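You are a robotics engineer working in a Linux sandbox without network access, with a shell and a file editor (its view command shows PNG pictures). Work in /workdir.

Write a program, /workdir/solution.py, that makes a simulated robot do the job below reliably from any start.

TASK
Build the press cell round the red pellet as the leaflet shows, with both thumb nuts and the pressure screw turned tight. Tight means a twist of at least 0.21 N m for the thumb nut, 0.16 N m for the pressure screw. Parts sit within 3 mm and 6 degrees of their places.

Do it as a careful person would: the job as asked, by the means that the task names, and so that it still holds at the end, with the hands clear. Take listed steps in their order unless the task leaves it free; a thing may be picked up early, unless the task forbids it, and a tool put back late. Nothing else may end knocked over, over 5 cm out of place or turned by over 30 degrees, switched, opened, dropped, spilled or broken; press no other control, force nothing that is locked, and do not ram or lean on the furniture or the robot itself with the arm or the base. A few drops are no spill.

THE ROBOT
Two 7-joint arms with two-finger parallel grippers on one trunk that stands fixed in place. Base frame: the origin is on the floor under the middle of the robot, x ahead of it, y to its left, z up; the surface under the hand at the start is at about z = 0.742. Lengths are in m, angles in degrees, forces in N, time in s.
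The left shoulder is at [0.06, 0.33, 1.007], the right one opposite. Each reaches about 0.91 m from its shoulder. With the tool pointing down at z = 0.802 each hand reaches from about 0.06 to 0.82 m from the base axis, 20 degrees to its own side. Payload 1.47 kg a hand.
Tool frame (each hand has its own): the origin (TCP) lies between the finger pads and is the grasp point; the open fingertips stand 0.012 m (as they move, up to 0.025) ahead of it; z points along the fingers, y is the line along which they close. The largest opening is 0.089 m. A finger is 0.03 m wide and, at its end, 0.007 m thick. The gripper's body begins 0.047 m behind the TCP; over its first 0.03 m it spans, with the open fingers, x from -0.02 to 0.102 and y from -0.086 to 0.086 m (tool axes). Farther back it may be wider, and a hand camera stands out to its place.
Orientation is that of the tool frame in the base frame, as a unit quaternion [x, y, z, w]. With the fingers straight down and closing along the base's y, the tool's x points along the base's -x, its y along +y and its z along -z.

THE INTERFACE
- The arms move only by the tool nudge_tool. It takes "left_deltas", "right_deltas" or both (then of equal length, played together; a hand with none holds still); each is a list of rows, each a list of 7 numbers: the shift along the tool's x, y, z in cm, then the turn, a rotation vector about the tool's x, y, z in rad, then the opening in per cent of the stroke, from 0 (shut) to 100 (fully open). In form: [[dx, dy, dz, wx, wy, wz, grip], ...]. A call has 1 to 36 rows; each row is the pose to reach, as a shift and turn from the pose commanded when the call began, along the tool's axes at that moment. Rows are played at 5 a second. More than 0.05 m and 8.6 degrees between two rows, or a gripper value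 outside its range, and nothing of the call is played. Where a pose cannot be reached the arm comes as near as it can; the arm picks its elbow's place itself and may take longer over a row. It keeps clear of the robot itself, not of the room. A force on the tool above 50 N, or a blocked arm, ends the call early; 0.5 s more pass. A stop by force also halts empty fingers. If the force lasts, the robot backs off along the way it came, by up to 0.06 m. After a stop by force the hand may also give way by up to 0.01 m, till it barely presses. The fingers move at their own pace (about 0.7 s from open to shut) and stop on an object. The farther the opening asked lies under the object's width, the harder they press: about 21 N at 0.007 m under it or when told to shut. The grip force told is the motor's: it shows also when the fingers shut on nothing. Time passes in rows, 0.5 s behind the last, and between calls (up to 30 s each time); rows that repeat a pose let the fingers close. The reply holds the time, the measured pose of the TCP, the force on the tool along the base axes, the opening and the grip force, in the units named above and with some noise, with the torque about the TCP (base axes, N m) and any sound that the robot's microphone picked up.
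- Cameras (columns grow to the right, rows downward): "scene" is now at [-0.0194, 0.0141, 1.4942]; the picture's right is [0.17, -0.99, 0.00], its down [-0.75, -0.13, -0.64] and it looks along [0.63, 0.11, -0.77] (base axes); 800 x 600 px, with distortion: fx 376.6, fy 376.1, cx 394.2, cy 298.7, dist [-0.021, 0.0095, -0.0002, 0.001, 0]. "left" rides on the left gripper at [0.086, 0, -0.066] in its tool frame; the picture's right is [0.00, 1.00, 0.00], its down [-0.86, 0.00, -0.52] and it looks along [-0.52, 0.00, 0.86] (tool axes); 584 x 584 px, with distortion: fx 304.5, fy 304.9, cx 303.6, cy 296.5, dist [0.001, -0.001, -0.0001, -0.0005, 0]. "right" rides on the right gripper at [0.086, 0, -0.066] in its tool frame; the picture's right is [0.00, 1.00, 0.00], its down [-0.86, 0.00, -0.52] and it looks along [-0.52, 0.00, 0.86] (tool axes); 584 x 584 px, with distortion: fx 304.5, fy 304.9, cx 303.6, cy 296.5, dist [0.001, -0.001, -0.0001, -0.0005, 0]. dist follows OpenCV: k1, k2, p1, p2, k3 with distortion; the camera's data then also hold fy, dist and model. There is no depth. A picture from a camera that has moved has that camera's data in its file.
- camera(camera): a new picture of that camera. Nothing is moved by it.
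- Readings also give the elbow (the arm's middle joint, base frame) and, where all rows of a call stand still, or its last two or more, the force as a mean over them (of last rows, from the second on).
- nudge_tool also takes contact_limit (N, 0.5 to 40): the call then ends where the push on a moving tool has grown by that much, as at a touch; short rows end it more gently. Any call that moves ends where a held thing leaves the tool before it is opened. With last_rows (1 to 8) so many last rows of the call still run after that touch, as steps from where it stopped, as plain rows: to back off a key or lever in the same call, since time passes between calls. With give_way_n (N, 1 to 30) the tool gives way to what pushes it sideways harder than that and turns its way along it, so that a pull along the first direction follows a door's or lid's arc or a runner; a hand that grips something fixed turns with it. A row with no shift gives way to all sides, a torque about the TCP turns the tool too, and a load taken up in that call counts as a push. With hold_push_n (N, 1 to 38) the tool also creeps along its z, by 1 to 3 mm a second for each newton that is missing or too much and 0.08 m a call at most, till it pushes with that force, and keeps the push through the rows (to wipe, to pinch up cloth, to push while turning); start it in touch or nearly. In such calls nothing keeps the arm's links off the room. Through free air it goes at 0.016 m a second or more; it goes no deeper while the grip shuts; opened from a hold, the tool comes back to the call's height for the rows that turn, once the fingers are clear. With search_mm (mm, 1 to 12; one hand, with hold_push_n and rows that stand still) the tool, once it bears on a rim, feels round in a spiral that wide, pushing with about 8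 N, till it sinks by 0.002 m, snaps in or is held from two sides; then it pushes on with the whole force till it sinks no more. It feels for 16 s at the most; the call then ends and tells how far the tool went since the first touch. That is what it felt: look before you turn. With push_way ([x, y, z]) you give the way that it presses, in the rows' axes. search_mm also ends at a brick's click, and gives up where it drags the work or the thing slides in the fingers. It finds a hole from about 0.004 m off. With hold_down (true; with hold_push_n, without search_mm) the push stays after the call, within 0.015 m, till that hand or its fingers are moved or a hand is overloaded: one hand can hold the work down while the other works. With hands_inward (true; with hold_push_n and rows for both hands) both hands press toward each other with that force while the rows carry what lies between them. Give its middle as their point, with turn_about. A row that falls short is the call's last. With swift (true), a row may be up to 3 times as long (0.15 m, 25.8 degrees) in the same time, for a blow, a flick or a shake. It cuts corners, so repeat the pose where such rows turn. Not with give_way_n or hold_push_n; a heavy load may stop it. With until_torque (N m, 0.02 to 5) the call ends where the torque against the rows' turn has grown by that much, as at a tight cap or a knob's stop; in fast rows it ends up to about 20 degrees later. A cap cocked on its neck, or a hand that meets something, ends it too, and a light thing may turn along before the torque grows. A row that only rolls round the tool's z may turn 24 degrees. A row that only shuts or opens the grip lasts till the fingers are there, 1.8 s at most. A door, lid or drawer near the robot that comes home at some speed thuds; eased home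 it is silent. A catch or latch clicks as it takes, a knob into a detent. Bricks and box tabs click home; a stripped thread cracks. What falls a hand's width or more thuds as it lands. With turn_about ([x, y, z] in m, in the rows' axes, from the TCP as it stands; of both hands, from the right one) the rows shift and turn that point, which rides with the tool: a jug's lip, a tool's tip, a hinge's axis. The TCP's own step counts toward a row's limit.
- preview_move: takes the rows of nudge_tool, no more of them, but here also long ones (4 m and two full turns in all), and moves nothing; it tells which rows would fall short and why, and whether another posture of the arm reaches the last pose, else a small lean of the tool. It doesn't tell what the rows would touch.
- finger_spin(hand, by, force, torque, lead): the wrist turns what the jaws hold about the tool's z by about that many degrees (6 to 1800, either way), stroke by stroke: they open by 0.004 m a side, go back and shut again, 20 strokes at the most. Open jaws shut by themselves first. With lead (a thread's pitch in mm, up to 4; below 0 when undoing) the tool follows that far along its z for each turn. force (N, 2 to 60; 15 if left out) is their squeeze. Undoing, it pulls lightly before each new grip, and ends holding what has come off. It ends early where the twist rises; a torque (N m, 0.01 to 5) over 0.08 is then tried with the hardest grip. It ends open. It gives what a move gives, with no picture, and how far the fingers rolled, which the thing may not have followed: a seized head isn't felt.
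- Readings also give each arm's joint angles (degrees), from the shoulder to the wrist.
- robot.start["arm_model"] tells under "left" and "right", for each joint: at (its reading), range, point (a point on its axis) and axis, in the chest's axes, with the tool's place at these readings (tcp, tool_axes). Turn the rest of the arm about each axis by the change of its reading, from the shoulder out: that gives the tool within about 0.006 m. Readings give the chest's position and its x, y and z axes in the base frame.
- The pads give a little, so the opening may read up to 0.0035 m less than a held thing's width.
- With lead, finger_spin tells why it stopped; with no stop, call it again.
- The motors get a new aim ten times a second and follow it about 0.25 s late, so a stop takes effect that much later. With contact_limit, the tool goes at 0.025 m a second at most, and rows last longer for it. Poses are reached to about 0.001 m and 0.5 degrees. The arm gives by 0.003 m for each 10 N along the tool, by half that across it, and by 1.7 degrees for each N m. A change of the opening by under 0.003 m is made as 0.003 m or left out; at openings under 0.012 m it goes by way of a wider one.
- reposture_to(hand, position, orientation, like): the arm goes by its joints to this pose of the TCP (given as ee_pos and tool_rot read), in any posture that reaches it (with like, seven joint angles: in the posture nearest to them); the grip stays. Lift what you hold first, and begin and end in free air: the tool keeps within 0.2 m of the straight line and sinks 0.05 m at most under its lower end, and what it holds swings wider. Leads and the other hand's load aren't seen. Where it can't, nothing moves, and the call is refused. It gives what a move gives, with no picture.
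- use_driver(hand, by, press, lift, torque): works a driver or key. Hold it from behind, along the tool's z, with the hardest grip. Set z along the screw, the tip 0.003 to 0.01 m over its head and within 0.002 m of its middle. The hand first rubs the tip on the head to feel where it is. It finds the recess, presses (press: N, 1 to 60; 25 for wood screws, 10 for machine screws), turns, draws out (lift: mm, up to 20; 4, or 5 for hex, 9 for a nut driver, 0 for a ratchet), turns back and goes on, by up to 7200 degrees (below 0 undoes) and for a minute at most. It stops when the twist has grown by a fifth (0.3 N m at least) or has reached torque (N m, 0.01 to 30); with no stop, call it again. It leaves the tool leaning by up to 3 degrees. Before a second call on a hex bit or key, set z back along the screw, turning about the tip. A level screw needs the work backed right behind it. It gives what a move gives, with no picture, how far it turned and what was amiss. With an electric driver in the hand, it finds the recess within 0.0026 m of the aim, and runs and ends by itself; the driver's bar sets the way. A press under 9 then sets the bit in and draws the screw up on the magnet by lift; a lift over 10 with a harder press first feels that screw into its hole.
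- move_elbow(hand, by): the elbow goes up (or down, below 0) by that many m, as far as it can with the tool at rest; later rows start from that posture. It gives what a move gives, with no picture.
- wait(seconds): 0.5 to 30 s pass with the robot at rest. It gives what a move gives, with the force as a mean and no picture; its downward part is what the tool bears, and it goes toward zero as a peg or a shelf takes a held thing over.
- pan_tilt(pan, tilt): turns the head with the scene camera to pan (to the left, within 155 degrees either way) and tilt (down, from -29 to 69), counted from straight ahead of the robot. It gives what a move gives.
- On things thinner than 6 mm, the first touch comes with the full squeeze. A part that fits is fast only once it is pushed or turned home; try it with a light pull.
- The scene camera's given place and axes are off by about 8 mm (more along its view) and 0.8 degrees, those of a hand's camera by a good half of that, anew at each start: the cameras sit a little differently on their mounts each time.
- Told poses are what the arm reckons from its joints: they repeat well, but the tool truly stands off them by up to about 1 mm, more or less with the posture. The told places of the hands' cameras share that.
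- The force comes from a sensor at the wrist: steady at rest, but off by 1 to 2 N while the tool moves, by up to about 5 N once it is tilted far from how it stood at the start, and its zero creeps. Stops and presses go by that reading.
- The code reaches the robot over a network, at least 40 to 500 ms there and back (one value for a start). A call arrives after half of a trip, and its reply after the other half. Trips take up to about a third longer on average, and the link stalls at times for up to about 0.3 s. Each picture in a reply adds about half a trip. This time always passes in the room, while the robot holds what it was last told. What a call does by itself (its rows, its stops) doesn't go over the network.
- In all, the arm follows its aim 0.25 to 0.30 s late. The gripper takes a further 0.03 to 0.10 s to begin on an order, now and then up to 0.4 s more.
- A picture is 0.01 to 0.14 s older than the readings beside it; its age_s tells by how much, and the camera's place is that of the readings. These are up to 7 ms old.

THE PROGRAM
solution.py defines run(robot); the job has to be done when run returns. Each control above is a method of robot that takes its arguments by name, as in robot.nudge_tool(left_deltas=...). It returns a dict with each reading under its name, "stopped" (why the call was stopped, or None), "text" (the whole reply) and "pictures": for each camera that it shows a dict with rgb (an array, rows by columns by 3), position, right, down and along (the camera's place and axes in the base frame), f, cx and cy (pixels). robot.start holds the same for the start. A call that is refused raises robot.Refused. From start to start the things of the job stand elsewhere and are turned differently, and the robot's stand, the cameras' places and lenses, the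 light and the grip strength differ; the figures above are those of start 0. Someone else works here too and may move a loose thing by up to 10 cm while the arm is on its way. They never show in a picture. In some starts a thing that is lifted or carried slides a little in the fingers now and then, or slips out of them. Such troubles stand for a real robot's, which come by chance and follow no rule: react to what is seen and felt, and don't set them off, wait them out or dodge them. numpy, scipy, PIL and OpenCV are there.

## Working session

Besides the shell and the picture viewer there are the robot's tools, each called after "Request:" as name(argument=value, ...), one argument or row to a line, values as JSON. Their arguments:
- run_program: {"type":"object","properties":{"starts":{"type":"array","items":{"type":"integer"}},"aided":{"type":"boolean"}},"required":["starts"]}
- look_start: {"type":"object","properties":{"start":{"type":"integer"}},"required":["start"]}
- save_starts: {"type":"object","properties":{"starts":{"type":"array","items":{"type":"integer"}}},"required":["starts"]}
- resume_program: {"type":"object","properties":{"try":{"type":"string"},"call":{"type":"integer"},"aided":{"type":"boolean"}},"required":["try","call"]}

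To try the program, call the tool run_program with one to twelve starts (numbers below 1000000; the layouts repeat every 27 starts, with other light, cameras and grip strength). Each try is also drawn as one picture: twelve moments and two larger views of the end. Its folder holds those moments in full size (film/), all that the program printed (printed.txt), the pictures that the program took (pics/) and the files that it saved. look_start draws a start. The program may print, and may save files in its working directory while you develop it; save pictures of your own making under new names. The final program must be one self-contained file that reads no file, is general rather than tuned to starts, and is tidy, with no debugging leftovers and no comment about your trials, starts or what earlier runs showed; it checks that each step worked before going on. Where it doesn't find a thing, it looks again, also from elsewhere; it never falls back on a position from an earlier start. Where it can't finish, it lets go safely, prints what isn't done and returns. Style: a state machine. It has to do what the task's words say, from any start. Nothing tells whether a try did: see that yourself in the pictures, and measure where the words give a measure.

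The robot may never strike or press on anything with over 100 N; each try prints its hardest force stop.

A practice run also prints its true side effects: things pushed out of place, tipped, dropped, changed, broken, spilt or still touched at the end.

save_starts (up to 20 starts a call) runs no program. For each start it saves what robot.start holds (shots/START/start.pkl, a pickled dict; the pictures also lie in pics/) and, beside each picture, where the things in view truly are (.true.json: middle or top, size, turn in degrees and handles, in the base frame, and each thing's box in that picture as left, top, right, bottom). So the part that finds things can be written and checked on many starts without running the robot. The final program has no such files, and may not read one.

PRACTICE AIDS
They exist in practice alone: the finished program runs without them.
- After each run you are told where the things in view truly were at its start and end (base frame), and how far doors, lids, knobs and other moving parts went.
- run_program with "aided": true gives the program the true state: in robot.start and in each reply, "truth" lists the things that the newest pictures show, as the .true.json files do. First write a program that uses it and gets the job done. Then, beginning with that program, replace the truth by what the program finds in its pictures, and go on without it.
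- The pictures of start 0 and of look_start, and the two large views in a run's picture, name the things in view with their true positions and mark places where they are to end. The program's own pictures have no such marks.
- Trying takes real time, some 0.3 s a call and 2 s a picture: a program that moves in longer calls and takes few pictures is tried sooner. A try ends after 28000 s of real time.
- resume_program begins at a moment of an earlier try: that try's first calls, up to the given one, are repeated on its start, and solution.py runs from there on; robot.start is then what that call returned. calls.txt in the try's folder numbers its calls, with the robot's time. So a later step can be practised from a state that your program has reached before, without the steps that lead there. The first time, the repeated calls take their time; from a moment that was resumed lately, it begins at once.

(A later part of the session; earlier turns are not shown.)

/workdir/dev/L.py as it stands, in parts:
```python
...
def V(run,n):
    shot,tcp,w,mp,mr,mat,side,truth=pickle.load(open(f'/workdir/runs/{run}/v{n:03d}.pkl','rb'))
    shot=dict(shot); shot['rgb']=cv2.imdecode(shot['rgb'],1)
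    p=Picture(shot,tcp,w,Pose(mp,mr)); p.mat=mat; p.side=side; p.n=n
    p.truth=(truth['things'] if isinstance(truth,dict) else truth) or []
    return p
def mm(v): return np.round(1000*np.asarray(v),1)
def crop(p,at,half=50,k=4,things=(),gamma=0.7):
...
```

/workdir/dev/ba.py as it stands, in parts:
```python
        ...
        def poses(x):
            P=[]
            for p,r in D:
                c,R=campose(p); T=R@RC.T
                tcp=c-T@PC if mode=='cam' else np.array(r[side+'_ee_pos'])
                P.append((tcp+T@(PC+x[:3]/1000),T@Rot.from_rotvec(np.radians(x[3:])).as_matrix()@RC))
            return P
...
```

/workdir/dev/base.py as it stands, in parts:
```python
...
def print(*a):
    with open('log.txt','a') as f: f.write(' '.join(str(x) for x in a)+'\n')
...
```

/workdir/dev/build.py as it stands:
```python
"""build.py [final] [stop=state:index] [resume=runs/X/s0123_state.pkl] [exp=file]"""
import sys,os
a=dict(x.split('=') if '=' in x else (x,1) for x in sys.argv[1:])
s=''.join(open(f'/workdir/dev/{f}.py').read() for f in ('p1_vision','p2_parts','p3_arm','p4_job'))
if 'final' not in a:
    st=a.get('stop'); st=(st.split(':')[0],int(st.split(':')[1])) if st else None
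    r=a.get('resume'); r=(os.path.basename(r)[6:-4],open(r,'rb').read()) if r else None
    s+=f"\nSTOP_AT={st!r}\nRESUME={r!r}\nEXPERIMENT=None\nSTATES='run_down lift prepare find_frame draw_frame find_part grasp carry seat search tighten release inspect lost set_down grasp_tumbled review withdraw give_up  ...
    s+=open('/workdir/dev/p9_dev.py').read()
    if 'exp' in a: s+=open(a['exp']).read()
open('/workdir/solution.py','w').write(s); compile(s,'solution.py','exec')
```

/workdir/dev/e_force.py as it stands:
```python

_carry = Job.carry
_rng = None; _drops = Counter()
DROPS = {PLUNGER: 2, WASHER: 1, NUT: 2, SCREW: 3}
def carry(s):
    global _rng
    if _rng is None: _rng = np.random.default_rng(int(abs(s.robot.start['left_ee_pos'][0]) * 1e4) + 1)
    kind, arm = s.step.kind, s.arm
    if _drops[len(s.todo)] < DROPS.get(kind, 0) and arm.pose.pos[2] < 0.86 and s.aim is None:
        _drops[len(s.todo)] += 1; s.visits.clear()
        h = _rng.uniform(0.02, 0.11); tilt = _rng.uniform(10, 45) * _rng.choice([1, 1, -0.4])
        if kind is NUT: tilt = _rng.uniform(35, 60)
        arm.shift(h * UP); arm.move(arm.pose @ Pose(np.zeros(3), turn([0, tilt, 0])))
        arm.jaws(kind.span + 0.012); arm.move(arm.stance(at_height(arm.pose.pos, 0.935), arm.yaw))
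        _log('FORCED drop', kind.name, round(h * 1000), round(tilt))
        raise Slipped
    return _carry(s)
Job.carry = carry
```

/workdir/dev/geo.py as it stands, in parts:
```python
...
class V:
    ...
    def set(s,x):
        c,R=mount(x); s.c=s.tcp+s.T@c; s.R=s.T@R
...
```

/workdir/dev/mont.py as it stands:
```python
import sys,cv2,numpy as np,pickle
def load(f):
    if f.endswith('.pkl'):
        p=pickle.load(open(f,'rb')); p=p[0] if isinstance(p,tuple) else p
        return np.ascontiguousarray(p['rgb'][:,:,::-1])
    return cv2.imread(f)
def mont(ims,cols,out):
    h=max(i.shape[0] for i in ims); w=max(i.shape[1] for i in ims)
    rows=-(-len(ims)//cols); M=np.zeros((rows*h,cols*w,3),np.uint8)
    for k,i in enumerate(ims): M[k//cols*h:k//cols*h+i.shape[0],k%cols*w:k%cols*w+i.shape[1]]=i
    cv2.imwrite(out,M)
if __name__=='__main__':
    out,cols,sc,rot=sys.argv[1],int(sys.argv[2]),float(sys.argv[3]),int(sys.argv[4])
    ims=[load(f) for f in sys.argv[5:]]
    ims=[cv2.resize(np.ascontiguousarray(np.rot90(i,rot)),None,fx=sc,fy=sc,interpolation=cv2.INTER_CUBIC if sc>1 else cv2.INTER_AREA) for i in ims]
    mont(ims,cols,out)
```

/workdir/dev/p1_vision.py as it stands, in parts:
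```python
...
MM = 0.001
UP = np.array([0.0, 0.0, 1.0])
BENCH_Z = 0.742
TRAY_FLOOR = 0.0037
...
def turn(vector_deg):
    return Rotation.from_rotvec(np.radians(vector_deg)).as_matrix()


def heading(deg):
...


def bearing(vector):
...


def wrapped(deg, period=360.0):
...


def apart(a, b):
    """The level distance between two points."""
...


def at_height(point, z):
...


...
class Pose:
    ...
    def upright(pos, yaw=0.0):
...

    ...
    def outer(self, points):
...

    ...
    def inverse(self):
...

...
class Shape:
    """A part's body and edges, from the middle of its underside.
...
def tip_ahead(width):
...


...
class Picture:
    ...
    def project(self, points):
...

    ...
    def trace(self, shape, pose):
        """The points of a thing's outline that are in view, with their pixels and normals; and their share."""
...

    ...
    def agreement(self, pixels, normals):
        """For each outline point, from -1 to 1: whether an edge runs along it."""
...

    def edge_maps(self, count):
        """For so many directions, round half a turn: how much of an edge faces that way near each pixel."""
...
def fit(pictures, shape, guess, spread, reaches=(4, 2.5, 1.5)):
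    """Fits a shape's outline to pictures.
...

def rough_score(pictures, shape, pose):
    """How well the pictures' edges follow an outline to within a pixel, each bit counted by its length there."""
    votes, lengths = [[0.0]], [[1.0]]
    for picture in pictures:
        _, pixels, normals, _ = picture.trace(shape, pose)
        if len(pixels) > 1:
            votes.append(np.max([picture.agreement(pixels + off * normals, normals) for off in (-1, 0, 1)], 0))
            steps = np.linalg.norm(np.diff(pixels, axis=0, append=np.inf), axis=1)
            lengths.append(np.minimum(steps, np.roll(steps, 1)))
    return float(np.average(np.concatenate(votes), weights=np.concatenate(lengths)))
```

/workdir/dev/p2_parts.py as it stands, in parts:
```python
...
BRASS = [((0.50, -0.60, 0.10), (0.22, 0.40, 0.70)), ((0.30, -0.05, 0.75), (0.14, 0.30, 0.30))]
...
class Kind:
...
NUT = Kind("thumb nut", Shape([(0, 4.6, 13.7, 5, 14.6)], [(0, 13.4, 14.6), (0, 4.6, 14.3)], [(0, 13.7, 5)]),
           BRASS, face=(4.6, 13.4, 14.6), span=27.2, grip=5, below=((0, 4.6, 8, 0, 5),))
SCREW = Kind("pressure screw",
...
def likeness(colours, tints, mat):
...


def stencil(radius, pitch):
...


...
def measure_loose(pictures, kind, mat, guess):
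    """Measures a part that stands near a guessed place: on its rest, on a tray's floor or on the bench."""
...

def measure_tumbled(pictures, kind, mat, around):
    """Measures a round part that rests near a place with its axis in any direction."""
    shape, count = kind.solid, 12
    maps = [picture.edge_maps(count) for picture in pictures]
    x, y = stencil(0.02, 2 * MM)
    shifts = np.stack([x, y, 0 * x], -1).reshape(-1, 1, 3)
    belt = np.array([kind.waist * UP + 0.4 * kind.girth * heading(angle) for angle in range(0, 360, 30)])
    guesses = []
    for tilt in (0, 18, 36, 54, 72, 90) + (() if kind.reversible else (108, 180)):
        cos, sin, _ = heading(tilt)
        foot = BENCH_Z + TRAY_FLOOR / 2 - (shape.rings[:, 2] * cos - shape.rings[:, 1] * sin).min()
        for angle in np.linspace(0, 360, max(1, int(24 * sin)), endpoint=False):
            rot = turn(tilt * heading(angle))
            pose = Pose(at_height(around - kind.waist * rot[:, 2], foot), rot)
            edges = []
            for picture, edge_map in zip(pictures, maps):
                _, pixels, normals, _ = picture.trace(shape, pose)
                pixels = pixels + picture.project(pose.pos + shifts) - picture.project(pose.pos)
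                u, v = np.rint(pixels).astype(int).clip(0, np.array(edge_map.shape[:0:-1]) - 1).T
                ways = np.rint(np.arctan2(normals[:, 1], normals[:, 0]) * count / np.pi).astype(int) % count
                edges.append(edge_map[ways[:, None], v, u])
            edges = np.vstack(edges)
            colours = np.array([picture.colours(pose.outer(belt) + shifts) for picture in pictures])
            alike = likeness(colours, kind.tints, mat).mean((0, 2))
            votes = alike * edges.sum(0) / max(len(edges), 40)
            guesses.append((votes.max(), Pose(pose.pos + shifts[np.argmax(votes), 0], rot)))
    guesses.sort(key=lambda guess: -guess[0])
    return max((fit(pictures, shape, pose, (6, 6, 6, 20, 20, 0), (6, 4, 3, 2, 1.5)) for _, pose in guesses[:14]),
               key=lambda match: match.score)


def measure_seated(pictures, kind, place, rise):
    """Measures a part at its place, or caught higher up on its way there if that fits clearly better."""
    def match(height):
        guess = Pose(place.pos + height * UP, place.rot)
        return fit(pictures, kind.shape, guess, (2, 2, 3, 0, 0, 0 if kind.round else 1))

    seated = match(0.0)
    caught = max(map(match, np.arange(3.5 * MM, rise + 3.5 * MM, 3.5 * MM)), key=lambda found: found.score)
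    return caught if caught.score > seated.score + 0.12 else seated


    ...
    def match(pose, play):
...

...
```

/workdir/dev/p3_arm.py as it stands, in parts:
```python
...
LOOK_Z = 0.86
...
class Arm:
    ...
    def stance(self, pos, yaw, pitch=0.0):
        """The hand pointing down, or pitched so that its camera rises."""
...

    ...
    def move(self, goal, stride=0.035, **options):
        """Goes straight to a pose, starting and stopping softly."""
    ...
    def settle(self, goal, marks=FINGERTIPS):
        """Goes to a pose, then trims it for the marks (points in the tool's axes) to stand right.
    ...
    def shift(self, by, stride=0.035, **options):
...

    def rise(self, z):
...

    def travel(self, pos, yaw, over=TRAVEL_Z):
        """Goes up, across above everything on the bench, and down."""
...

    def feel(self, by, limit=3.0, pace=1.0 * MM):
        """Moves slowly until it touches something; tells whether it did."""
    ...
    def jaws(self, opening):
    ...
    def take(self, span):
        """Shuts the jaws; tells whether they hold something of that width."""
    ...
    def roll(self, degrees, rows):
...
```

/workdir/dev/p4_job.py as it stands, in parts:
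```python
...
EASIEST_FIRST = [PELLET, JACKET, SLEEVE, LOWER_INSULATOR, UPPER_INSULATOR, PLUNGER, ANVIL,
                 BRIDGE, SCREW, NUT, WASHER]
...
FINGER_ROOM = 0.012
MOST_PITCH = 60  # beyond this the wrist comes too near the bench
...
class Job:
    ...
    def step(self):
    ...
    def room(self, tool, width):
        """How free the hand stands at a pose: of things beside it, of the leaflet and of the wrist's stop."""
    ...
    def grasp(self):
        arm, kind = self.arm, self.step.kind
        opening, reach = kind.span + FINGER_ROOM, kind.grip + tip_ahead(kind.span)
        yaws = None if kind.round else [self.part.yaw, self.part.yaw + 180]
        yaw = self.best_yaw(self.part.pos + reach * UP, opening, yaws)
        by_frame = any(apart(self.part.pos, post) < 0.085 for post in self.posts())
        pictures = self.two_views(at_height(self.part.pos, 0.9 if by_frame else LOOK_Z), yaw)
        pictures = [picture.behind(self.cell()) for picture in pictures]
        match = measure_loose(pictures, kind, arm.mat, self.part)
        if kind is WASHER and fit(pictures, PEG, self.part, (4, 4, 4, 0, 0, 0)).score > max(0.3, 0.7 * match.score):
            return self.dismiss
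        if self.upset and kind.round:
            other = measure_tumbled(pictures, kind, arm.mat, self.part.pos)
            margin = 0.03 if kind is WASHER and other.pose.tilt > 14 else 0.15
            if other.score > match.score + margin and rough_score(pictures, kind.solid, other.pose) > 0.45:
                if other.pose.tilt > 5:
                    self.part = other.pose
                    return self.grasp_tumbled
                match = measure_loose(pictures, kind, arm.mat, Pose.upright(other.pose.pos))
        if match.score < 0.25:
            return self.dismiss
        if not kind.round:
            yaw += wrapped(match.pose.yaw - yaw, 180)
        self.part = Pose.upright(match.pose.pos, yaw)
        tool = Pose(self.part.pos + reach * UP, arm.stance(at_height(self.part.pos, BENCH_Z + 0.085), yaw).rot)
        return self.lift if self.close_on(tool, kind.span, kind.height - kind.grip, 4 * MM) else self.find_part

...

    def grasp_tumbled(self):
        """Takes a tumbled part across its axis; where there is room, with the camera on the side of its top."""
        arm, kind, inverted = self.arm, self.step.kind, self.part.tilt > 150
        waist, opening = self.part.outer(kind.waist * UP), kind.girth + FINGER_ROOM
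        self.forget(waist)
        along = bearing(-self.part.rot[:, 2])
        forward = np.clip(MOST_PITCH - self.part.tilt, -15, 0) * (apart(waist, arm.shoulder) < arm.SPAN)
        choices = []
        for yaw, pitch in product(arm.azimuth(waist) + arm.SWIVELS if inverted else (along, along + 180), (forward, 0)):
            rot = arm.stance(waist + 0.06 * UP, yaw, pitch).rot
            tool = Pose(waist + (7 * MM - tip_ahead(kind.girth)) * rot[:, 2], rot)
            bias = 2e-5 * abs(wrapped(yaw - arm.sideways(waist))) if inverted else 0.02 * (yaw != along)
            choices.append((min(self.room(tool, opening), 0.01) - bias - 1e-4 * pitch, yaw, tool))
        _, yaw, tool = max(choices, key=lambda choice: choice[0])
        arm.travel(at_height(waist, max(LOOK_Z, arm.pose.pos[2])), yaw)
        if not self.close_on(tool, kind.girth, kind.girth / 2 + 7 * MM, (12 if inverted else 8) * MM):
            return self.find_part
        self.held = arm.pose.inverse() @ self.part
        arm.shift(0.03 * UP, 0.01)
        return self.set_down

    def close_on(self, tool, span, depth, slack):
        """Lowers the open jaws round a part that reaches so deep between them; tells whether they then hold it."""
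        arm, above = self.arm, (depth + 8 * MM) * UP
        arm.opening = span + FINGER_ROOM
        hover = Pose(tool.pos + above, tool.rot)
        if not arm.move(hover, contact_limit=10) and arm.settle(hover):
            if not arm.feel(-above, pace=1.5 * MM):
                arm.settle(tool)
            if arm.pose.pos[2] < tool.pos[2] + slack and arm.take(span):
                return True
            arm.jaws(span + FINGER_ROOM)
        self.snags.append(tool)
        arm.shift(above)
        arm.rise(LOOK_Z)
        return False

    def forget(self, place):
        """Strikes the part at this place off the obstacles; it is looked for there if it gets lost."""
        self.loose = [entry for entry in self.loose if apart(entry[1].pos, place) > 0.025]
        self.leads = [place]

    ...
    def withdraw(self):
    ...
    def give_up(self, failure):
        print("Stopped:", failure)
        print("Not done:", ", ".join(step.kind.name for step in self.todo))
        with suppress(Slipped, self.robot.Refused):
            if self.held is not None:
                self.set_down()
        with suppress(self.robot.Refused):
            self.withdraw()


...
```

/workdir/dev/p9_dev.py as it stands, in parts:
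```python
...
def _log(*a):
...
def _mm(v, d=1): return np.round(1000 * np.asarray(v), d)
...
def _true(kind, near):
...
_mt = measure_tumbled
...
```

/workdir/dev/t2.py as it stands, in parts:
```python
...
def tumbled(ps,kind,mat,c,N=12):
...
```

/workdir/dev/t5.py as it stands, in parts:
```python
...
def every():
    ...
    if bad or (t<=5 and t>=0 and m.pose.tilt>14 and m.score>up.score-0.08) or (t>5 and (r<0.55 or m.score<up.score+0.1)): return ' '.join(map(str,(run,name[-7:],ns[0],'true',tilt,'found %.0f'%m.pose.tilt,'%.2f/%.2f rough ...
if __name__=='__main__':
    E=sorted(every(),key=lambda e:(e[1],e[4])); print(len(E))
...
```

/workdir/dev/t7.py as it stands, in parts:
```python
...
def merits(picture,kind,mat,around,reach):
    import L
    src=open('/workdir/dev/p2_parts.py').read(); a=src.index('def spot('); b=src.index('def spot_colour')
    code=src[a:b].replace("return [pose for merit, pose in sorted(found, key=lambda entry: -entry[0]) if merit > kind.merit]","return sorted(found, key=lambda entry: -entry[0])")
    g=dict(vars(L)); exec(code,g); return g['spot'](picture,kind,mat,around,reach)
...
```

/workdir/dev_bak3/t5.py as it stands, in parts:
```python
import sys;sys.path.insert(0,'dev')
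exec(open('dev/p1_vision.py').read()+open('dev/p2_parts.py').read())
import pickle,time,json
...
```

```bash
cd /workdir && awk '/^GRASP_TUMBLED brass plunger c257/{on=1} on' runs/026_start27/log.txt | grep -v SPOT | head -28 | cut -c1-200; echo; awk '/^GRASP_TUMBLED washer c461/{on=1} on' runs/026_start29/log.txt | grep -E "touch|TUMBLED|SET_D|r 3  .*w (2|1|0)[0-9.]* " | head -24 | cut -c1-160; grep -E "LOOSE thumb nut" runs/026_start29/log.txt; echo; awk '/^CARRY washer c547/{on=1} on' runs/026_start30/log.txt | grep -v SPOT | head -12 | cut -c1-200
```

```text
GRASP_TUMBLED brass plunger c257 t450
    c258 t454 l 6  [763.7 142.1 859.8] yaw106.3 [-1.8 -5.7] F [-0.7, 0.2, 0.3] Mz 0.01 w 88.6 0.1 j  
    c259 t458 l 3 {'contact_limit': 10} [762.3 143.4 802. ] yaw106.4 [-1. -5.] F [-0.7, 0.0, 0.5] Mz 0.0 w 38.1 0.1 j  
    c260 t458 l 1  [762.3 142.6 802.1] yaw107.0 [-1.6 -5.1] F [-0.7, 0.0, 0.5] Mz 0.02 w 38.1 0.0 j  
    c261 t460 l 2  [762.3 143.3 801.8] yaw106.5 [-1.1 -4.5] F [-0.9, 0.0, 0.6] Mz 0.02 w 38.1 0.1 j  
    c262 t461 l 18 {'contact_limit': 3.0} [762.3 143.  800.6] yaw106.4 [-1.2 -4.5] F [-1.6, -0.5, 0.3] Mz 0.0 w 38.1 0.0 j [21, 63, -14, 49, 13, 64, -64] stopped in row 4 (left hand): touch
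    c263 t463 l 3  [762.4 143.3 800.7] yaw106.4 [-1.2 -4.5] F [-1.7, -0.3, 0.3] Mz 0.0 w 38.1 0.1 j  
    c264 t464 l 2  [762.2 142.5 829.2] yaw106.4 [-1.1 -4.6] F [-0.8, -0.4, 0.3] Mz 0.01 w 38.1 0.2 j  
    c265 t465 l 2  [761.9 142.6 860.1] yaw106.4 [-1.1 -5.2] F [-0.6, 0.0, 0.3] Mz 0.01 w 38.1 0.0 j  
FIND_PART brass plunger c265 t465
    c266 t468 l 12  [764.3 142.3 935.2] yaw44.8 [-2.4 -8.6] F [-0.6, 0.0, 0.4] Mz 0.0 w 88.9 0.1 j [16, 53, -3, 46, 3, 72, -121] 
    pic 70 (c267)
  BLOBS brass plunger [[764, 147], [866, 246]]
GRASP brass plunger c267 t468
    c268 t472 l 9  [764.2 147.3 859.9] yaw87.6 [-0.9 -4.8] F [-0.6, 0.1, 0.8] Mz 0.02 w 88.9 0.3 j [18, 60, -9, 45, 8, 71, -80] 
    pic 71 (c269)
    c270 t476 l 11  [763.6 146.9 860. ] yaw27.4 [-1.6 -4.9] F [-0.9, 0.3, -0.1] Mz 0.01 w 88.9 0.0 j [15, 59, -2, 46, 2, 70, -139] 
    pic 72 (c271)
  LOOSE brass plunger [71, 72] [765.7 147.4 742. ] yaw0.0 score -0.11 true ([760.0, 151.0, 753.0], 70)
  TUMBLED brass plunger [71, 72] [761.2 151.9 752.2] tilt 69 toward -73 score 0.40 true ([760.0, 151.0, 753.0], 70)
GRASP_TUMBLED brass plunger c271 t476
    c272 t481 l 15  [763.8 142.8 860.3] yaw106.9 [-1.3 -5.8] F [-0.6, -0.2, 0.4] Mz 0.03 w 88.9 0.1 j [21, 59, -13, 48, 12, 68, -62] 
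    c273 t485 l 3 {'contact_limit': 10} [762.1 142.5 800.4] yaw106.8 [-1.4 -4.8] F [-0.6, -0.3, 0.4] Mz 0.02 w 38.1 0.1 j  
    c274 t486 l 1  [762.7 143.3 801.5] yaw106.8 [-1.3 -4.8] F [-0.8, -0.2, 0.3] Mz 0.01 w 38.1 0.1 j  
    c275 t487 l 18 {'contact_limit': 3.0} [763.2 143.7 801. ] yaw106.8 [-1.4 -4.8] F [-1.5, -0.2, 0.8] Mz 0.0 w 38.1 0.0 j [20, 63, -12, 50, 12, 64, -63] stopped in row 4 (left hand): touch
    c276 t488 l 3  [763.1 143.7 801.1] yaw106.8 [-1.3 -4.8] F [-1.2, -0.1, 0.5] Mz 0.01 w 38.1 0.1 j  
    c277 t490 l 2  [763.  143.3 829.5] yaw106.8 [-1.4 -4.8] F [-0.9, -0.1, 0.2] Mz 0.01 w 38.1 0.0 j  
    c278 t491 l 2  [762.8 143.7 858.9] yaw106.8 [-1.4 -4.8] F [-0.9, 0.3, 0.3] Mz -0.01 w 38.1 0.0 j  

GRASP_TUMBLED washer c461 t778
    c465 t789 r 17 {'contact_limit': 3.0} [625.4 -82.9 781. ] yaw-66.7 [0.1 0.2] F [-0.7, 0.6, -0.2] Mz -0.01 w 33.6 0.0 j [24, 41, -1, 90, 1, 49, -90] stopped 
  TUMBLED washer [118, 119] [625.9 -82.9 750.5] tilt 25 toward 112 score 0.79 true ([626.0, -82.0, 752.0], 22)
GRASP_TUMBLED washer c474 t801
    c478 t814 r 17 {'contact_limit': 3.0} [626.  -83.  780.5] yaw-68.6 [ 0.1 -0.1] F [-0.5, 0.2, 0.1] Mz 0.0 w 33.2 0.0 j [23, 41, 0, 90, 0, 49, -88] stopped in
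  TUMBLED washer [121, 122] [625.8 -82.5 751. ] tilt 22 toward 113 score 0.80 true ([626.0, -82.0, 752.0], 22)
GRASP_TUMBLED washer c487 t826
    c493 t841 r 17 {'contact_limit': 3.0} [625.9 -82.6 779.7] yaw-66.9 [0.6 0. ] F [-0.7, 0.6, -0.2] Mz -0.01 w 34.0 0.1 j [22, 41, 2, 90, -1, 49, -89] stopped 
  TUMBLED washer [124, 125] [626.2 -82.5 751.4] tilt 24 toward 116 score 0.78 true ([626.0, -82.0, 752.0], 22)
GRASP_TUMBLED washer c502 t853
    c507 t867 r 17 {'contact_limit': 3.0} [626.5 -82.8 780.8] yaw-64.3 [ 0.2 -0.1] F [-0.5, -0.4, -0.2] Mz 0.01 w 33.6 0.0 j [21, 41, 3, 90, -2, 49, -91] stoppe
  TUMBLED washer [127, 128] [626.2 -82.3 751.6] tilt 24 toward 113 score 0.78 true ([626.0, -82.0, 752.0], 22)
GRASP_TUMBLED washer c516 t880
    c521 t894 r 17 {'contact_limit': 3.0} [626.7 -82.1 781.7] yaw-67.0 [-0.   0.2] F [-0.8, 0.7, -0.1] Mz -0.01 w 33.2 0.0 j [21, 41, 3, 89, -2, 50, -88] stoppe
  TUMBLED washer [130, 131] [625.9 -82.5 751.2] tilt 26 toward 107 score 0.79 true ([626.0, -82.0, 752.0], 22)
GRASP_TUMBLED washer c530 t906
    c534 t919 r 17 {'contact_limit': 3.0} [626.7 -83.6 779.2] yaw-73.1 [0.3 0.4] F [-0.1, -1.5, -0.3] Mz -0.01 w 33.6 0.1 j [21, 42, 3, 89, -2, 49, -82] stopped
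  TUMBLED washer [133, 134] [626.1 -82.6 751.1] tilt 22 toward 108 score 0.78 true ([626.0, -82.0, 752.0], 22)
GRASP_TUMBLED washer c543 t932
    c549 t947 r 17 {'contact_limit': 3.0} [626.7 -83.9 778.4] yaw-71.9 [0.2 0.5] F [-0.7, -1.2, -0.2] Mz 0.05 w 33.6 0.1 j [20, 42, 4, 89, -3, 49, -83] stopped 
  TUMBLED washer [136, 137] [626.1 -82.2 751.7] tilt 21 toward 103 score 0.76 true ([626.0, -82.0, 752.0], 22)
GRASP_TUMBLED washer c558 t960
    c568 t981 r 3  [625.9 -80.  771.4] yaw-76.5 [0.1 0.1] F [-1.9, -0.6, 3.8] Mz -0.02 w 20.8 27.8 j  
SET_DOWN washer c569 t982
  LOOSE thumb nut [148, 149] [575.  -92.5 745.7] yaw0.0 score 0.86 true ([575.0, -92.0, 753.0], 0)
  LOOSE thumb nut [152, 153] [ 571.1 -126.5  745.7] yaw0.0 score 0.78 true ([571.0, -127.0, 753.0], 0)
  LOOSE thumb nut [156, 157] [570.9 -97.9 745.7] yaw0.0 score 0.82 true ([571.0, -98.0, 753.0], 0)
  LOOSE thumb nut [165, 166] [ 572.9 -157.2  745.7] yaw0.0 score 0.80 true ([573.0, -157.0, 753.0], 0)
  LOOSE thumb nut [169, 170] [ 547.4 -134.7  745.7] yaw0.0 score 0.76 true ([547.0, -134.0, 754.0], 6)
  LOOSE thumb nut [173, 174] [558.7 -69.  745.7] yaw0.0 score 0.67 true ([558.0, -69.0, 753.0], 180)

CARRY washer c547 t1012
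    c548 t1014 r 5  [ 705.4 -105.5  935.4] yaw-73.9 [ 0.  -0.2] F [-0.4, -0.6, -1.1] Mz 0.0 w 21.1 27.7 j  
    c549 t1018 r 18  [429.5   8.2 935.3] yaw-107.2 [-0.   0.3] F [0.0, -1.0, -1.2] Mz -0.01 w 21.1 28.3 j [38, 8, 5, 113, -1, 60, -30] 
    pic 129 (c550)
  HOLD washer 129 was [-0.4  0.  25.8] moved [-0.  -0.   0.2] lean -0.0->0.0 score 0.44 true (array([-1.3, -0.1, 25.3]), 0)
  FIT frame [129] [494.2  37.9 741.8] yaw-156.1 tilt0.0 d [-0.2 -0.6 -0.2] [ 0.   0.  -0.1] score 0.69 share 0.53
    c551 t1023 r 21  [431.1   9.1 936.9] yaw12.3 [-0.1  0.2] F [0.7, -0.8, -0.9] Mz -0.01 w 21.1 27.7 j [30, 8, 14, 112, -2, 60, -148] 
    pic 130 (c552)
    c553 t1025 r 11  [430.6   9.4 936.5] yaw-5.8 [-0.1  0.1] F [0.1, -0.5, -1.2] Mz -0.01 w 0.0 20.8 j [30, 8, 13, 112, -2, 60, -130] stopped in row 4 (right hand): the held thing left the tool
      | heard: thud
      | stopped in row 4 (right hand): the held thing left the tool; the commanded pose is now the measured one
LOST washer c553 t1025
```

```bash
cd /workdir/dev && python3 - <<'E'
from L import *
ims=[]
for r,n,at in (('026_start27',69,(760,151,750)),('026_start29',116,(626,-82,750)),('026_start29',173,(558,-69,750)),('026_start29',174,(558,-69,750)),('026_start30',137,(529,-151,750)),('026_start30',138,(529,-151,750))):
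    p=V(r,n); ims.append(crop(p,np.array(at)/1000,half=75 if n!=69 else 150,k=2 if n!=69 else 1))
a=np.vstack([np.hstack(ims[:3]),np.hstack(ims[3:])])
cv2.imwrite('/tmp/a.png',a)
E
```

```text
(no output)
```

View /tmp/a.png

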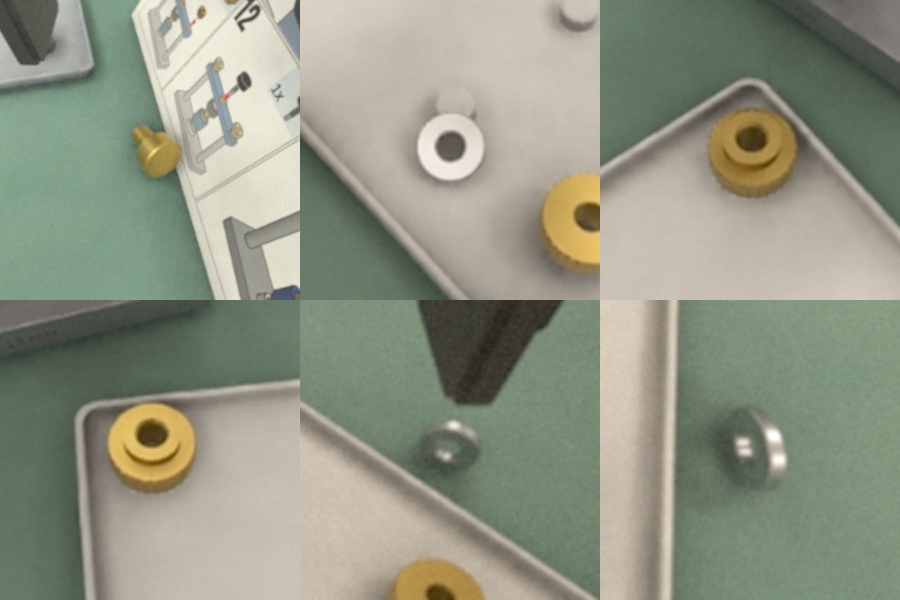

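```bash
cd /workdir && python3 - <<'E'
def sub(p,a,b):
    s=open(p).read(); assert s.count(a)==1,(p,a,s.count(a)); open(p,'w').write(s.replace(a,b))
def between(p,a,b,new):
    s=open(p).read(); i=s.index(a); j=s.index(b,i); open(p,'w').write(s[:i]+new+s[j:])
P1,P2,P3,P4='dev/p1_vision.py','dev/p2_parts.py','dev/p3_arm.py','dev/p4_job.py'
between(P2,"def measure_tumbled(","def measure_seated(",'''def measure_tumbled(pictures, kind, mat, around):
    """Measures a round part that rests near a place with its axis in any direction."""
    shape, count = kind.solid, 12
    maps = [picture.edge_maps(count) for picture in pictures]
    x, y = stencil(0.02, 2 * MM)
    shifts = np.stack([x, y, 0 * x], -1).reshape(-1, 1, 3)
    belt = np.array([kind.waist * UP + 0.4 * kind.girth * heading(angle) for angle in range(0, 360, 30)])

    def best_shift(pose):
        edges = []
        for picture, edge_map in zip(pictures, maps):
            _, pixels, normals, _ = picture.trace(shape, pose)
            pixels = pixels + picture.project(pose.pos + shifts) - picture.project(pose.pos)
            u, v = np.rint(pixels).astype(int).clip(0, np.array(edge_map.shape[:0:-1]) - 1).T
            ways = np.rint(np.arctan2(normals[:, 1], normals[:, 0]) * count / np.pi).astype(int) % count
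            edges.append(edge_map[ways[:, None], v, u])
        edges = np.vstack(edges)
        colours = np.array([picture.colours(pose.outer(belt) + shifts) for picture in pictures])
        votes = likeness(colours, kind.tints, mat).mean((0, 2)) * edges.sum(0) / max(len(edges), 40)
        return votes.max(), Pose(pose.pos + shifts[np.argmax(votes), 0], pose.rot)

    guesses = []
    for tilt in (0, 18, 36, 54, 72, 90) + (() if kind.reversible else (108, 144, 180)):
        cos, sin, _ = heading(tilt)
        foot = BENCH_Z + TRAY_FLOOR / 2 - (shape.rings[:, 2] * cos - shape.rings[:, 1] * sin).min()
        rots = [turn(tilt * heading(angle)) for angle in np.linspace(0, 360, max(1, int(24 * sin)), endpoint=False)]
        found = [best_shift(Pose(at_height(around - kind.waist * rot[:, 2], foot), rot)) for rot in rots]
        guesses += sorted(found, key=lambda guess: -guess[0])[:3]
    return max((fit(pictures, shape, pose, (6, 6, 6, 20, 20, 0), (6, 4, 3, 2, 1.5)) for _, pose in guesses),
               key=lambda match: match.score)


''')
between(P4,"    def grasp_tumbled(self):","    def forget(",'''    def grasp_tumbled(self):
        """Takes a tumbled part; best across its axis, with the camera on the side of its top."""
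        arm, kind, tilt = self.arm, self.step.kind, self.part.tilt
        waist, along = self.part.outer(kind.waist * UP), bearing(-self.part.rot[:, 2])
        self.forget(waist)
        forward = np.clip(MOST_PITCH - tilt, -15, 0) * (apart(waist, arm.shoulder) < arm.SPAN)
        choices = []
        for skew, pitch in product(range(-180, 180, 5), {forward, 0.0}):
            rot = arm.stance(waist + 0.06 * UP, along + skew, pitch).rot
            tool = Pose(waist + (7 * MM - tip_ahead(kind.girth)) * rot[:, 2], rot)
            back, aside, _ = heading(tilt)[1] * (heading(skew) - heading(0))
            cost = 0.06 * aside ** 2 - 0.01 * back + 1e-4 * pitch
            choices.append((min(self.room(tool, kind.girth + FINGER_ROOM), 0.01) - cost, skew, tool))
        _, skew, tool = max(choices, key=lambda choice: choice[0])
        arm.travel(at_height(waist, max(LOOK_Z, arm.pose.pos[2])), along + skew)
        if not self.close_on(tool, kind.girth, kind.girth / 2 + 7 * MM, (12 if tilt > 150 else 8) * MM):
            return self.find_part
        rot = turn(UP * wrapped(skew, 180)) @ self.part.rot  # the pads square it as they close
        self.held = arm.pose.inverse() @ Pose(waist - kind.waist * rot[:, 2], rot)
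        arm.shift(0.03 * UP, 0.01)
        return self.set_down

    def close_on(self, tool, span, depth, slack):
        """Lowers the open jaws round a part that reaches so deep between them; tells whether they then hold it."""
        arm, above = self.arm, (depth + 8 * MM) * UP
        hover = Pose(tool.pos + above, tool.rot)
        opening = span + FINGER_ROOM / (2 if any(apart(snag.pos, tool.pos) < 0.012 for snag in self.snags) else 1)
        arm.opening = opening
        if not arm.move(hover, contact_limit=10) and arm.settle(hover):
            if not arm.feel(-above, pace=1.5 * MM):
                arm.settle(tool)
            if arm.pose.pos[2] < tool.pos[2] + slack and arm.take(span):
                return True
            arm.jaws(opening)
        self.snags.append(tool)
        arm.shift(above)
        arm.rise(LOOK_Z)
        return False

''')
sub(P4,'''        with suppress(self.robot.Refused):
            self.withdraw()''','''        with suppress(self.robot.Refused):
            self.arm.jaws(self.arm.width + FINGER_ROOM)
            self.withdraw()''')
E
cd dev; python3 - <<'E'
from L import *
ps=[V('026_start29',n) for n in (173,174)]
for r in (8,8.5,9,9.5):
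  for h in (4,5):
    k=Kind("n", Shape([(0, 4.6, 13.7, 5, 14.6)], [(0, 13.4, 14.6)]),BRASS, face=(4.6, 13.4, 14.6), span=27.2, grip=5, below=((0, 4.6, r, 5-h, 5),))
    m=fit(ps,k.solid,Pose(np.array([.558,-.069,.7603]),turn([180,0,0])),(6,6,6,20,20,0),(6,4,3,2,1.5)); print(r,h,mm(m.pose.pos),round(m.pose.tilt),round(m.score,2))
t0=time.time(); m=measure_tumbled(ps,NUT,ps[0].mat,np.array([.558,-.069,.75])); print(m.pose.tilt,m.score,time.time()-t0)
E
```

```text
8 4 [558.8 -68.7 758.7] 179 0.64
8 5 [558.9 -69.  758.7] 178 0.67
8.5 4 [558.8 -68.7 758.7] 180 0.67
8.5 5 [558.9 -68.8 758.4] 178 0.7
9 4 [558.8 -68.5 758.9] 179 0.7
9 5 [558.9 -68.6 758.7] 179 0.72
9.5 4 [558.7 -68.3 758.8] 177 0.71
9.5 5 [558.8 -68.4 758.7] 178 0.72
177.87576824982887 0.6694018840789795 2.4083054065704346
```

```bash
cd /workdir && sed -i 's/below=((0, 4.6, 8, 0, 5),)/below=((0, 4.6, 9, 0, 5),)/' dev/p2_parts.py && cd dev && cat > t9.py <<'E'
from t5 import *
import L
src=open('/workdir/dev/p2_parts.py').read(); a=src.index('def measure_tumbled('); b=src.index('def measure_seated')
code=src[a:b]; code=code[:code.index("    return max((fit")]+"    return [fit(pictures, shape, pose, (6, 6, 6, 20, 20, 0), (6, 4, 3, 2, 1.5)) for _, pose in guesses]\n"
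g=dict(vars(L)); exec(code,g); allfits=g['measure_tumbled']
def det(ps,shape,pose):
    A=[];B=[];W=[]
    for p in ps:
        _,pix,nor,_=p.trace(shape,pose)
        if len(pix)<2: continue
        A.append(p.agreement(pix,nor)); B.append(np.max([p.agreement(pix+d*nor,nor) for d in (-1,0,1)],0))
        st=np.linalg.norm(np.diff(pix,axis=0,append=np.inf),axis=1); W.append(np.minimum(st,np.roll(st,1)).clip(0,6))
    return (pose.tilt,pose.outer([0,0,0]),pose.rot,*(np.concatenate(x) if x else np.zeros(1) for x in (A,B,W)))
def one(e):
    run,name,ns,c,tilt=e; kind=next(k for k in EASIEST_FIRST if k.name==name)
    ps=[V(run,n) for n in ns]; mat=ps[0].mat
    up=measure_loose(ps,kind,mat,Pose.upright(at_height(c,BENCH_Z+kind.rest)))
    us=fit(ps,kind.solid,up.pose,(4,4,4,0,0,0))
    return e,up.score,det(ps,kind.solid,us.pose),[det(ps,kind.solid,m.pose) for m in allfits(ps,kind,mat,c)]
if __name__=='__main__':
    E=sorted(every(),key=lambda e:(e[1],e[4])); seen=set(); F=[]
    for e in E:
        k=(e[0],e[1],e[4],tuple(np.round(e[3]*300)))
        if sum(k==x for x in seen)<1 or e[4] in (180,): F.append(e)
        seen.add(k)
    print(len(F)); pickle.dump(Pool(2).map(one,F,1),open('/tmp/t9.pkl','wb'))
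E
time python3 t9.py
```

```text
158
real	2m38.198s
user	5m8.146s
sys	0m4.405s
```

```bash
cd /workdir/dev && cat > t9b.py <<'E'
import pickle,numpy as np,sys
R=pickle.load(open('/tmp/t9.pkl','rb'))
REV=('washer','blue jacket','red pellet')
def report(name,f,verbose=False):
    up=[];tu=[];junk=[];wrong=[]
    for e,us,u,fits in R:
        t=e[4]; t=min(t,180-t) if e[1] in REV and t>=0 else t
        c=[x for x in fits if x[0]>10]
        b=max(c,key=f); d=(round(f(b)-f(u),2),round(f(b),2),e[1][-5:],e[2][0],t,round(b[0]))
        if t<0: junk.append(d)
        elif t<=10: up.append(d)
        else:
            tu.append(d)
            bt=min(b[0],180-b[0]) if e[1] in REV else b[0]
            if abs(bt-t)>12: wrong.append(d)
    print('==',name); print(' up',[x[:1]+x[2:3]+x[5:] for x in sorted(up)[::-1][:9]]); print(' tu',[x[:1]+x[2:3]+x[4:5] for x in sorted(tu)[:10]]); print(' wrong',[x[2:] for x in wrong]); print(' abs tu',sorted(x[1] for x in tu)[:6],'junk',sorted(x[1] for x in junk)[::-1][:6])
report('plain',lambda x:float(x[3].mean()))
report('rough',lambda x:float(np.average(x[4],weights=x[5]+1e-9)))
for k in (0.15,0.3):
    report('sum plain w %.2f'%k,lambda x:float(((x[3]-k)*x[5]).sum()/100))
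for k in (0.3,0.45):
    report('sum rough w %.2f'%k,lambda x:float(((x[4]-k)*x[5]).sum()/100))
E
python3 t9b.py
```

```text
== plain
 up [(0.14, 'screw', 38), (0.12, 'asher', 15), (0.12, 'asher', 16), (0.1, 'asher', 22), (0.1, 'asher', 25), (0.09, 'b nut', 22), (0.08, 'asher', 14), (0.08, 'asher', 23), (0.08, 'asher', 32)]
 tu [(0.08, 'b nut', 180), (0.12, 'asher', 20), (0.13, 'asher', 22), (0.13, 'asher', 27), (0.15, 'unger', 180), (0.15, 'unger', 180), (0.15, 'asher', 22), (0.18, 'asher', 31), (0.19, 'unger', 70), (0.21, 'unger', 180)]
 wrong [('unger', 86, 70, 108), ('unger', 68, 70, 105), ('b nut', 84, 32, 19), ('asher', 85, 22, 71)]
 abs tu [0.17, 0.21, 0.22, 0.22, 0.23, 0.24] junk [0.73, 0.24, 0.22, 0.22, 0.22, 0.2]
== rough
 up [(0.06, 'lator', 14), (0.06, 'b nut', 22), (0.06, 'screw', 38), (0.05, 'lator', 22), (0.05, 'lator', 16), (0.05, 'lator', 13), (0.05, 'asher', 15), (0.04, 'lator', 15), (0.04, 'lator', 17)]
 tu [(0.04, 'b nut', 180), (0.06, 'asher', 20), (0.07, 'asher', 27), (0.07, 'asher', 22), (0.1, 'asher', 22), (0.11, 'asher', 31), (0.17, 'unger', 180), (0.18, 'unger', 180), (0.2, 'unger', 180), (0.21, 'unger', 180)]
 wrong [('unger', 86, 70, 84), ('b nut', 84, 32, 19)]
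 abs tu [0.38, 0.4, 0.54, 0.54, 0.54, 0.56] junk [0.83, 0.36, 0.35, 0.29, 0.29, 0.27]
== sum plain w 0.15
 up [(0.82, 'asher', 22), (0.8, 'asher', 20), (0.72, 'asher', 18), (0.72, 'asher', 32), (0.66, 'asher', 25), (0.64, 'asher', 23), (0.54, 'asher', 25), (0.5, 'asher', 25), (0.5, 'asher', 26)]
 tu [(0.5, 'asher', 22), (0.56, 'asher', 27), (0.79, 'asher', 20), (1.01, 'asher', 31), (1.08, 'asher', 22), (1.32, 'unger', 70), (1.35, 'unger', 70), (1.44, 'unger', 180), (1.56, 'b nut', 33), (1.6, 'unger', 180)]
 wrong [('unger', 86, 70, 84), ('unger', 68, 70, 105), ('screw', 325, 70, 152), ('b nut', 84, 32, 19)]
 abs tu [0.33, 0.5, 0.9, 1.22, 1.25, 1.26] junk [2.18, 0.35, 0.03, -0.07, -0.12, -0.13]
== sum plain w 0.30
 up [(0.74, 'asher', 20), (0.72, 'asher', 22), (0.66, 'asher', 18), (0.62, 'asher', 32), (0.6, 'asher', 25), (0.54, 'asher', 23), (0.46, 'asher', 25), (0.42, 'asher', 25), (0.38, 'asher', 26)]
 tu [(0.57, 'asher', 27), (0.67, 'asher', 22), (0.73, 'asher', 20), (0.95, 'asher', 31), (0.98, 'asher', 22), (1.2, 'unger', 180), (1.28, 'unger', 70), (1.31, 'unger', 70), (1.35, 'unger', 180), (1.51, 'unger', 180)]
 wrong [('unger', 86, 70, 84), ('b nut', 84, 32, 19), ('asher', 85, 22, 71)]
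 abs tu [-0.47, -0.27, 0.07, 0.47, 0.51, 0.53] junk [1.61, -0.44, -0.8, -0.8, -0.83, -0.87]
== sum rough w 0.30
 up [(0.62, 'lator', 158), (0.46, 'asher', 22), (0.44, 'asher', 26), (0.42, 'asher', 32), (0.41, 'asher', 23), (0.39, 'asher', 22), (0.39, 'asher', 15), (0.38, 'asher', 20), (0.35, 'asher', 25)]
 tu [(0.28, 'asher', 22), (0.31, 'asher', 27), (0.63, 'asher', 20), (0.73, 'asher', 31), (0.73, 'asher', 22), (1.3, 'unger', 70), (1.33, 'b nut', 33), (1.38, 'unger', 70), (1.41, 'unger', 180), (1.56, 'unger', 180)]
 wrong [('unger', 86, 70, 84), ('screw', 325, 70, 152), ('b nut', 84, 32, 18)]
 abs tu [0.42, 0.53, 1.17, 1.29, 1.3, 1.35] junk [2.01, 0.33, 0.3, -0.06, -0.06, -0.16]
== sum rough w 0.45
 up [(0.36, 'asher', 22), (0.34, 'asher', 15), (0.32, 'b nut', 22), (0.32, 'asher', 26), (0.31, 'asher', 23), (0.31, 'asher', 32), (0.3, 'asher', 20), (0.3, 'asher', 22), (0.27, 'asher', 18)]
 tu [(0.31, 'asher', 27), (0.33, 'asher', 22), (0.5, 'asher', 20), (0.63, 'asher', 22), (0.67, 'asher', 31), (1.18, 'unger', 180), (1.25, 'b nut', 180), (1.3, 'unger', 70), (1.32, 'unger', 180), (1.35, 'unger', 70)]
 wrong [('unger', 86, 70, 84), ('screw', 325, 70, 152), ('b nut', 84, 32, 18)]
 abs tu [-0.34, -0.24, 0.44, 0.49, 0.56, 0.58] junk [1.44, -0.46, -0.53, -0.81, -0.88, -0.91]
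```

```bash
cd /workdir && python3 - <<'E'
def sub(p,a,b):
    s=open(p).read(); assert s.count(a)==1,(p,a,s.count(a)); open(p,'w').write(s.replace(a,b))
def between(p,a,b,new):
    s=open(p).read(); i=s.index(a); j=s.index(b,i) if b else len(s); open(p,'w').write(s[:i]+new+s[j:])
P1,P2,P3,P4='dev/p1_vision.py','dev/p2_parts.py','dev/p3_arm.py','dev/p4_job.py'
between(P1,"def rough_score(",None,'''def evidence(pictures, shape, pose):
    """How many pixels of an outline run along the pictures' edges, less a toll for those that do not."""
    total = 0.0
    for picture in pictures:
        _, pixels, normals, _ = picture.trace(shape, pose)
        if len(pixels) > 1:
            votes = np.max([picture.agreement(pixels + off * normals, normals) for off in (-1, 0, 1)], 0)
            steps = np.linalg.norm(np.diff(pixels, axis=0, append=np.inf), axis=1)
            total += (votes - 0.35) @ np.minimum(steps, np.roll(steps, 1)).clip(max=6)
    return total
''')
sub(P2,'''def measure_tumbled(pictures, kind, mat, around):
    """Measures a round part that rests near a place with its axis in any direction."""
    shape, count = kind.solid, 12''','''def measure_tumbled(pictures, kind, mat, around, standing):
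    """The pose of a round part near a place, with its axis in any direction, if that clearly beats the standing one."""
    shape, count = kind.solid, 12''')
between(P2,"    return max((fit(pictures, shape, pose, (6, 6, 6, 20, 20, 0)","def measure_seated(",'''    poses = [fit(pictures, shape, pose, (6, 6, 6, 20, 20, 0), (6, 4, 3, 2, 1.5)).pose for _, pose in guesses]
    merits = [evidence(pictures, shape, pose) for pose in poses]
    rival = evidence(pictures, shape, fit(pictures, shape, standing, (4, 4, 4, 0, 0, 0)).pose)
    return poses[np.argmax(merits)] if max(merits) > max(12, rival + 70) else None


''')
between(P4,"        if self.upset and kind.round:\n            other","        if match.score < 0.25:\n            return self.dismiss",'''        tumbled = self.upset and kind.round and measure_tumbled(pictures, kind, arm.mat, self.part.pos, match.pose)
        if tumbled and tumbled.tilt > 8:
            self.part = tumbled
            return self.grasp_tumbled
        if tumbled:
            match = measure_loose(pictures, kind, arm.mat, Pose.upright(tumbled.pos))
''')
between('dev/p9_dev.py',"def measure_tumbled(","_ml = ",'''def measure_tumbled(ps, kind, mat, around, standing):
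    m = _mt(ps, kind, mat, around, standing)
    if m: _log('  TUMBLED', kind.name, [p.n for p in ps], _mm(m.outer(kind.height / 2 * UP)), f'tilt {m.tilt:.0f} toward {bearing(m.rot[:, 2]):.0f} score {evidence(ps, kind.solid, m):.0f}', 'true', _true(kind, around))
    else: _log('  TUMBLED', kind.name, [p.n for p in ps], _mm(standing.pos), f'tilt 0 toward 0 score 0', 'true', _true(kind, around))
    return m
''')
E
python3 dev/build.py exp=dev/e_force.py
```

```text
(no output)
```

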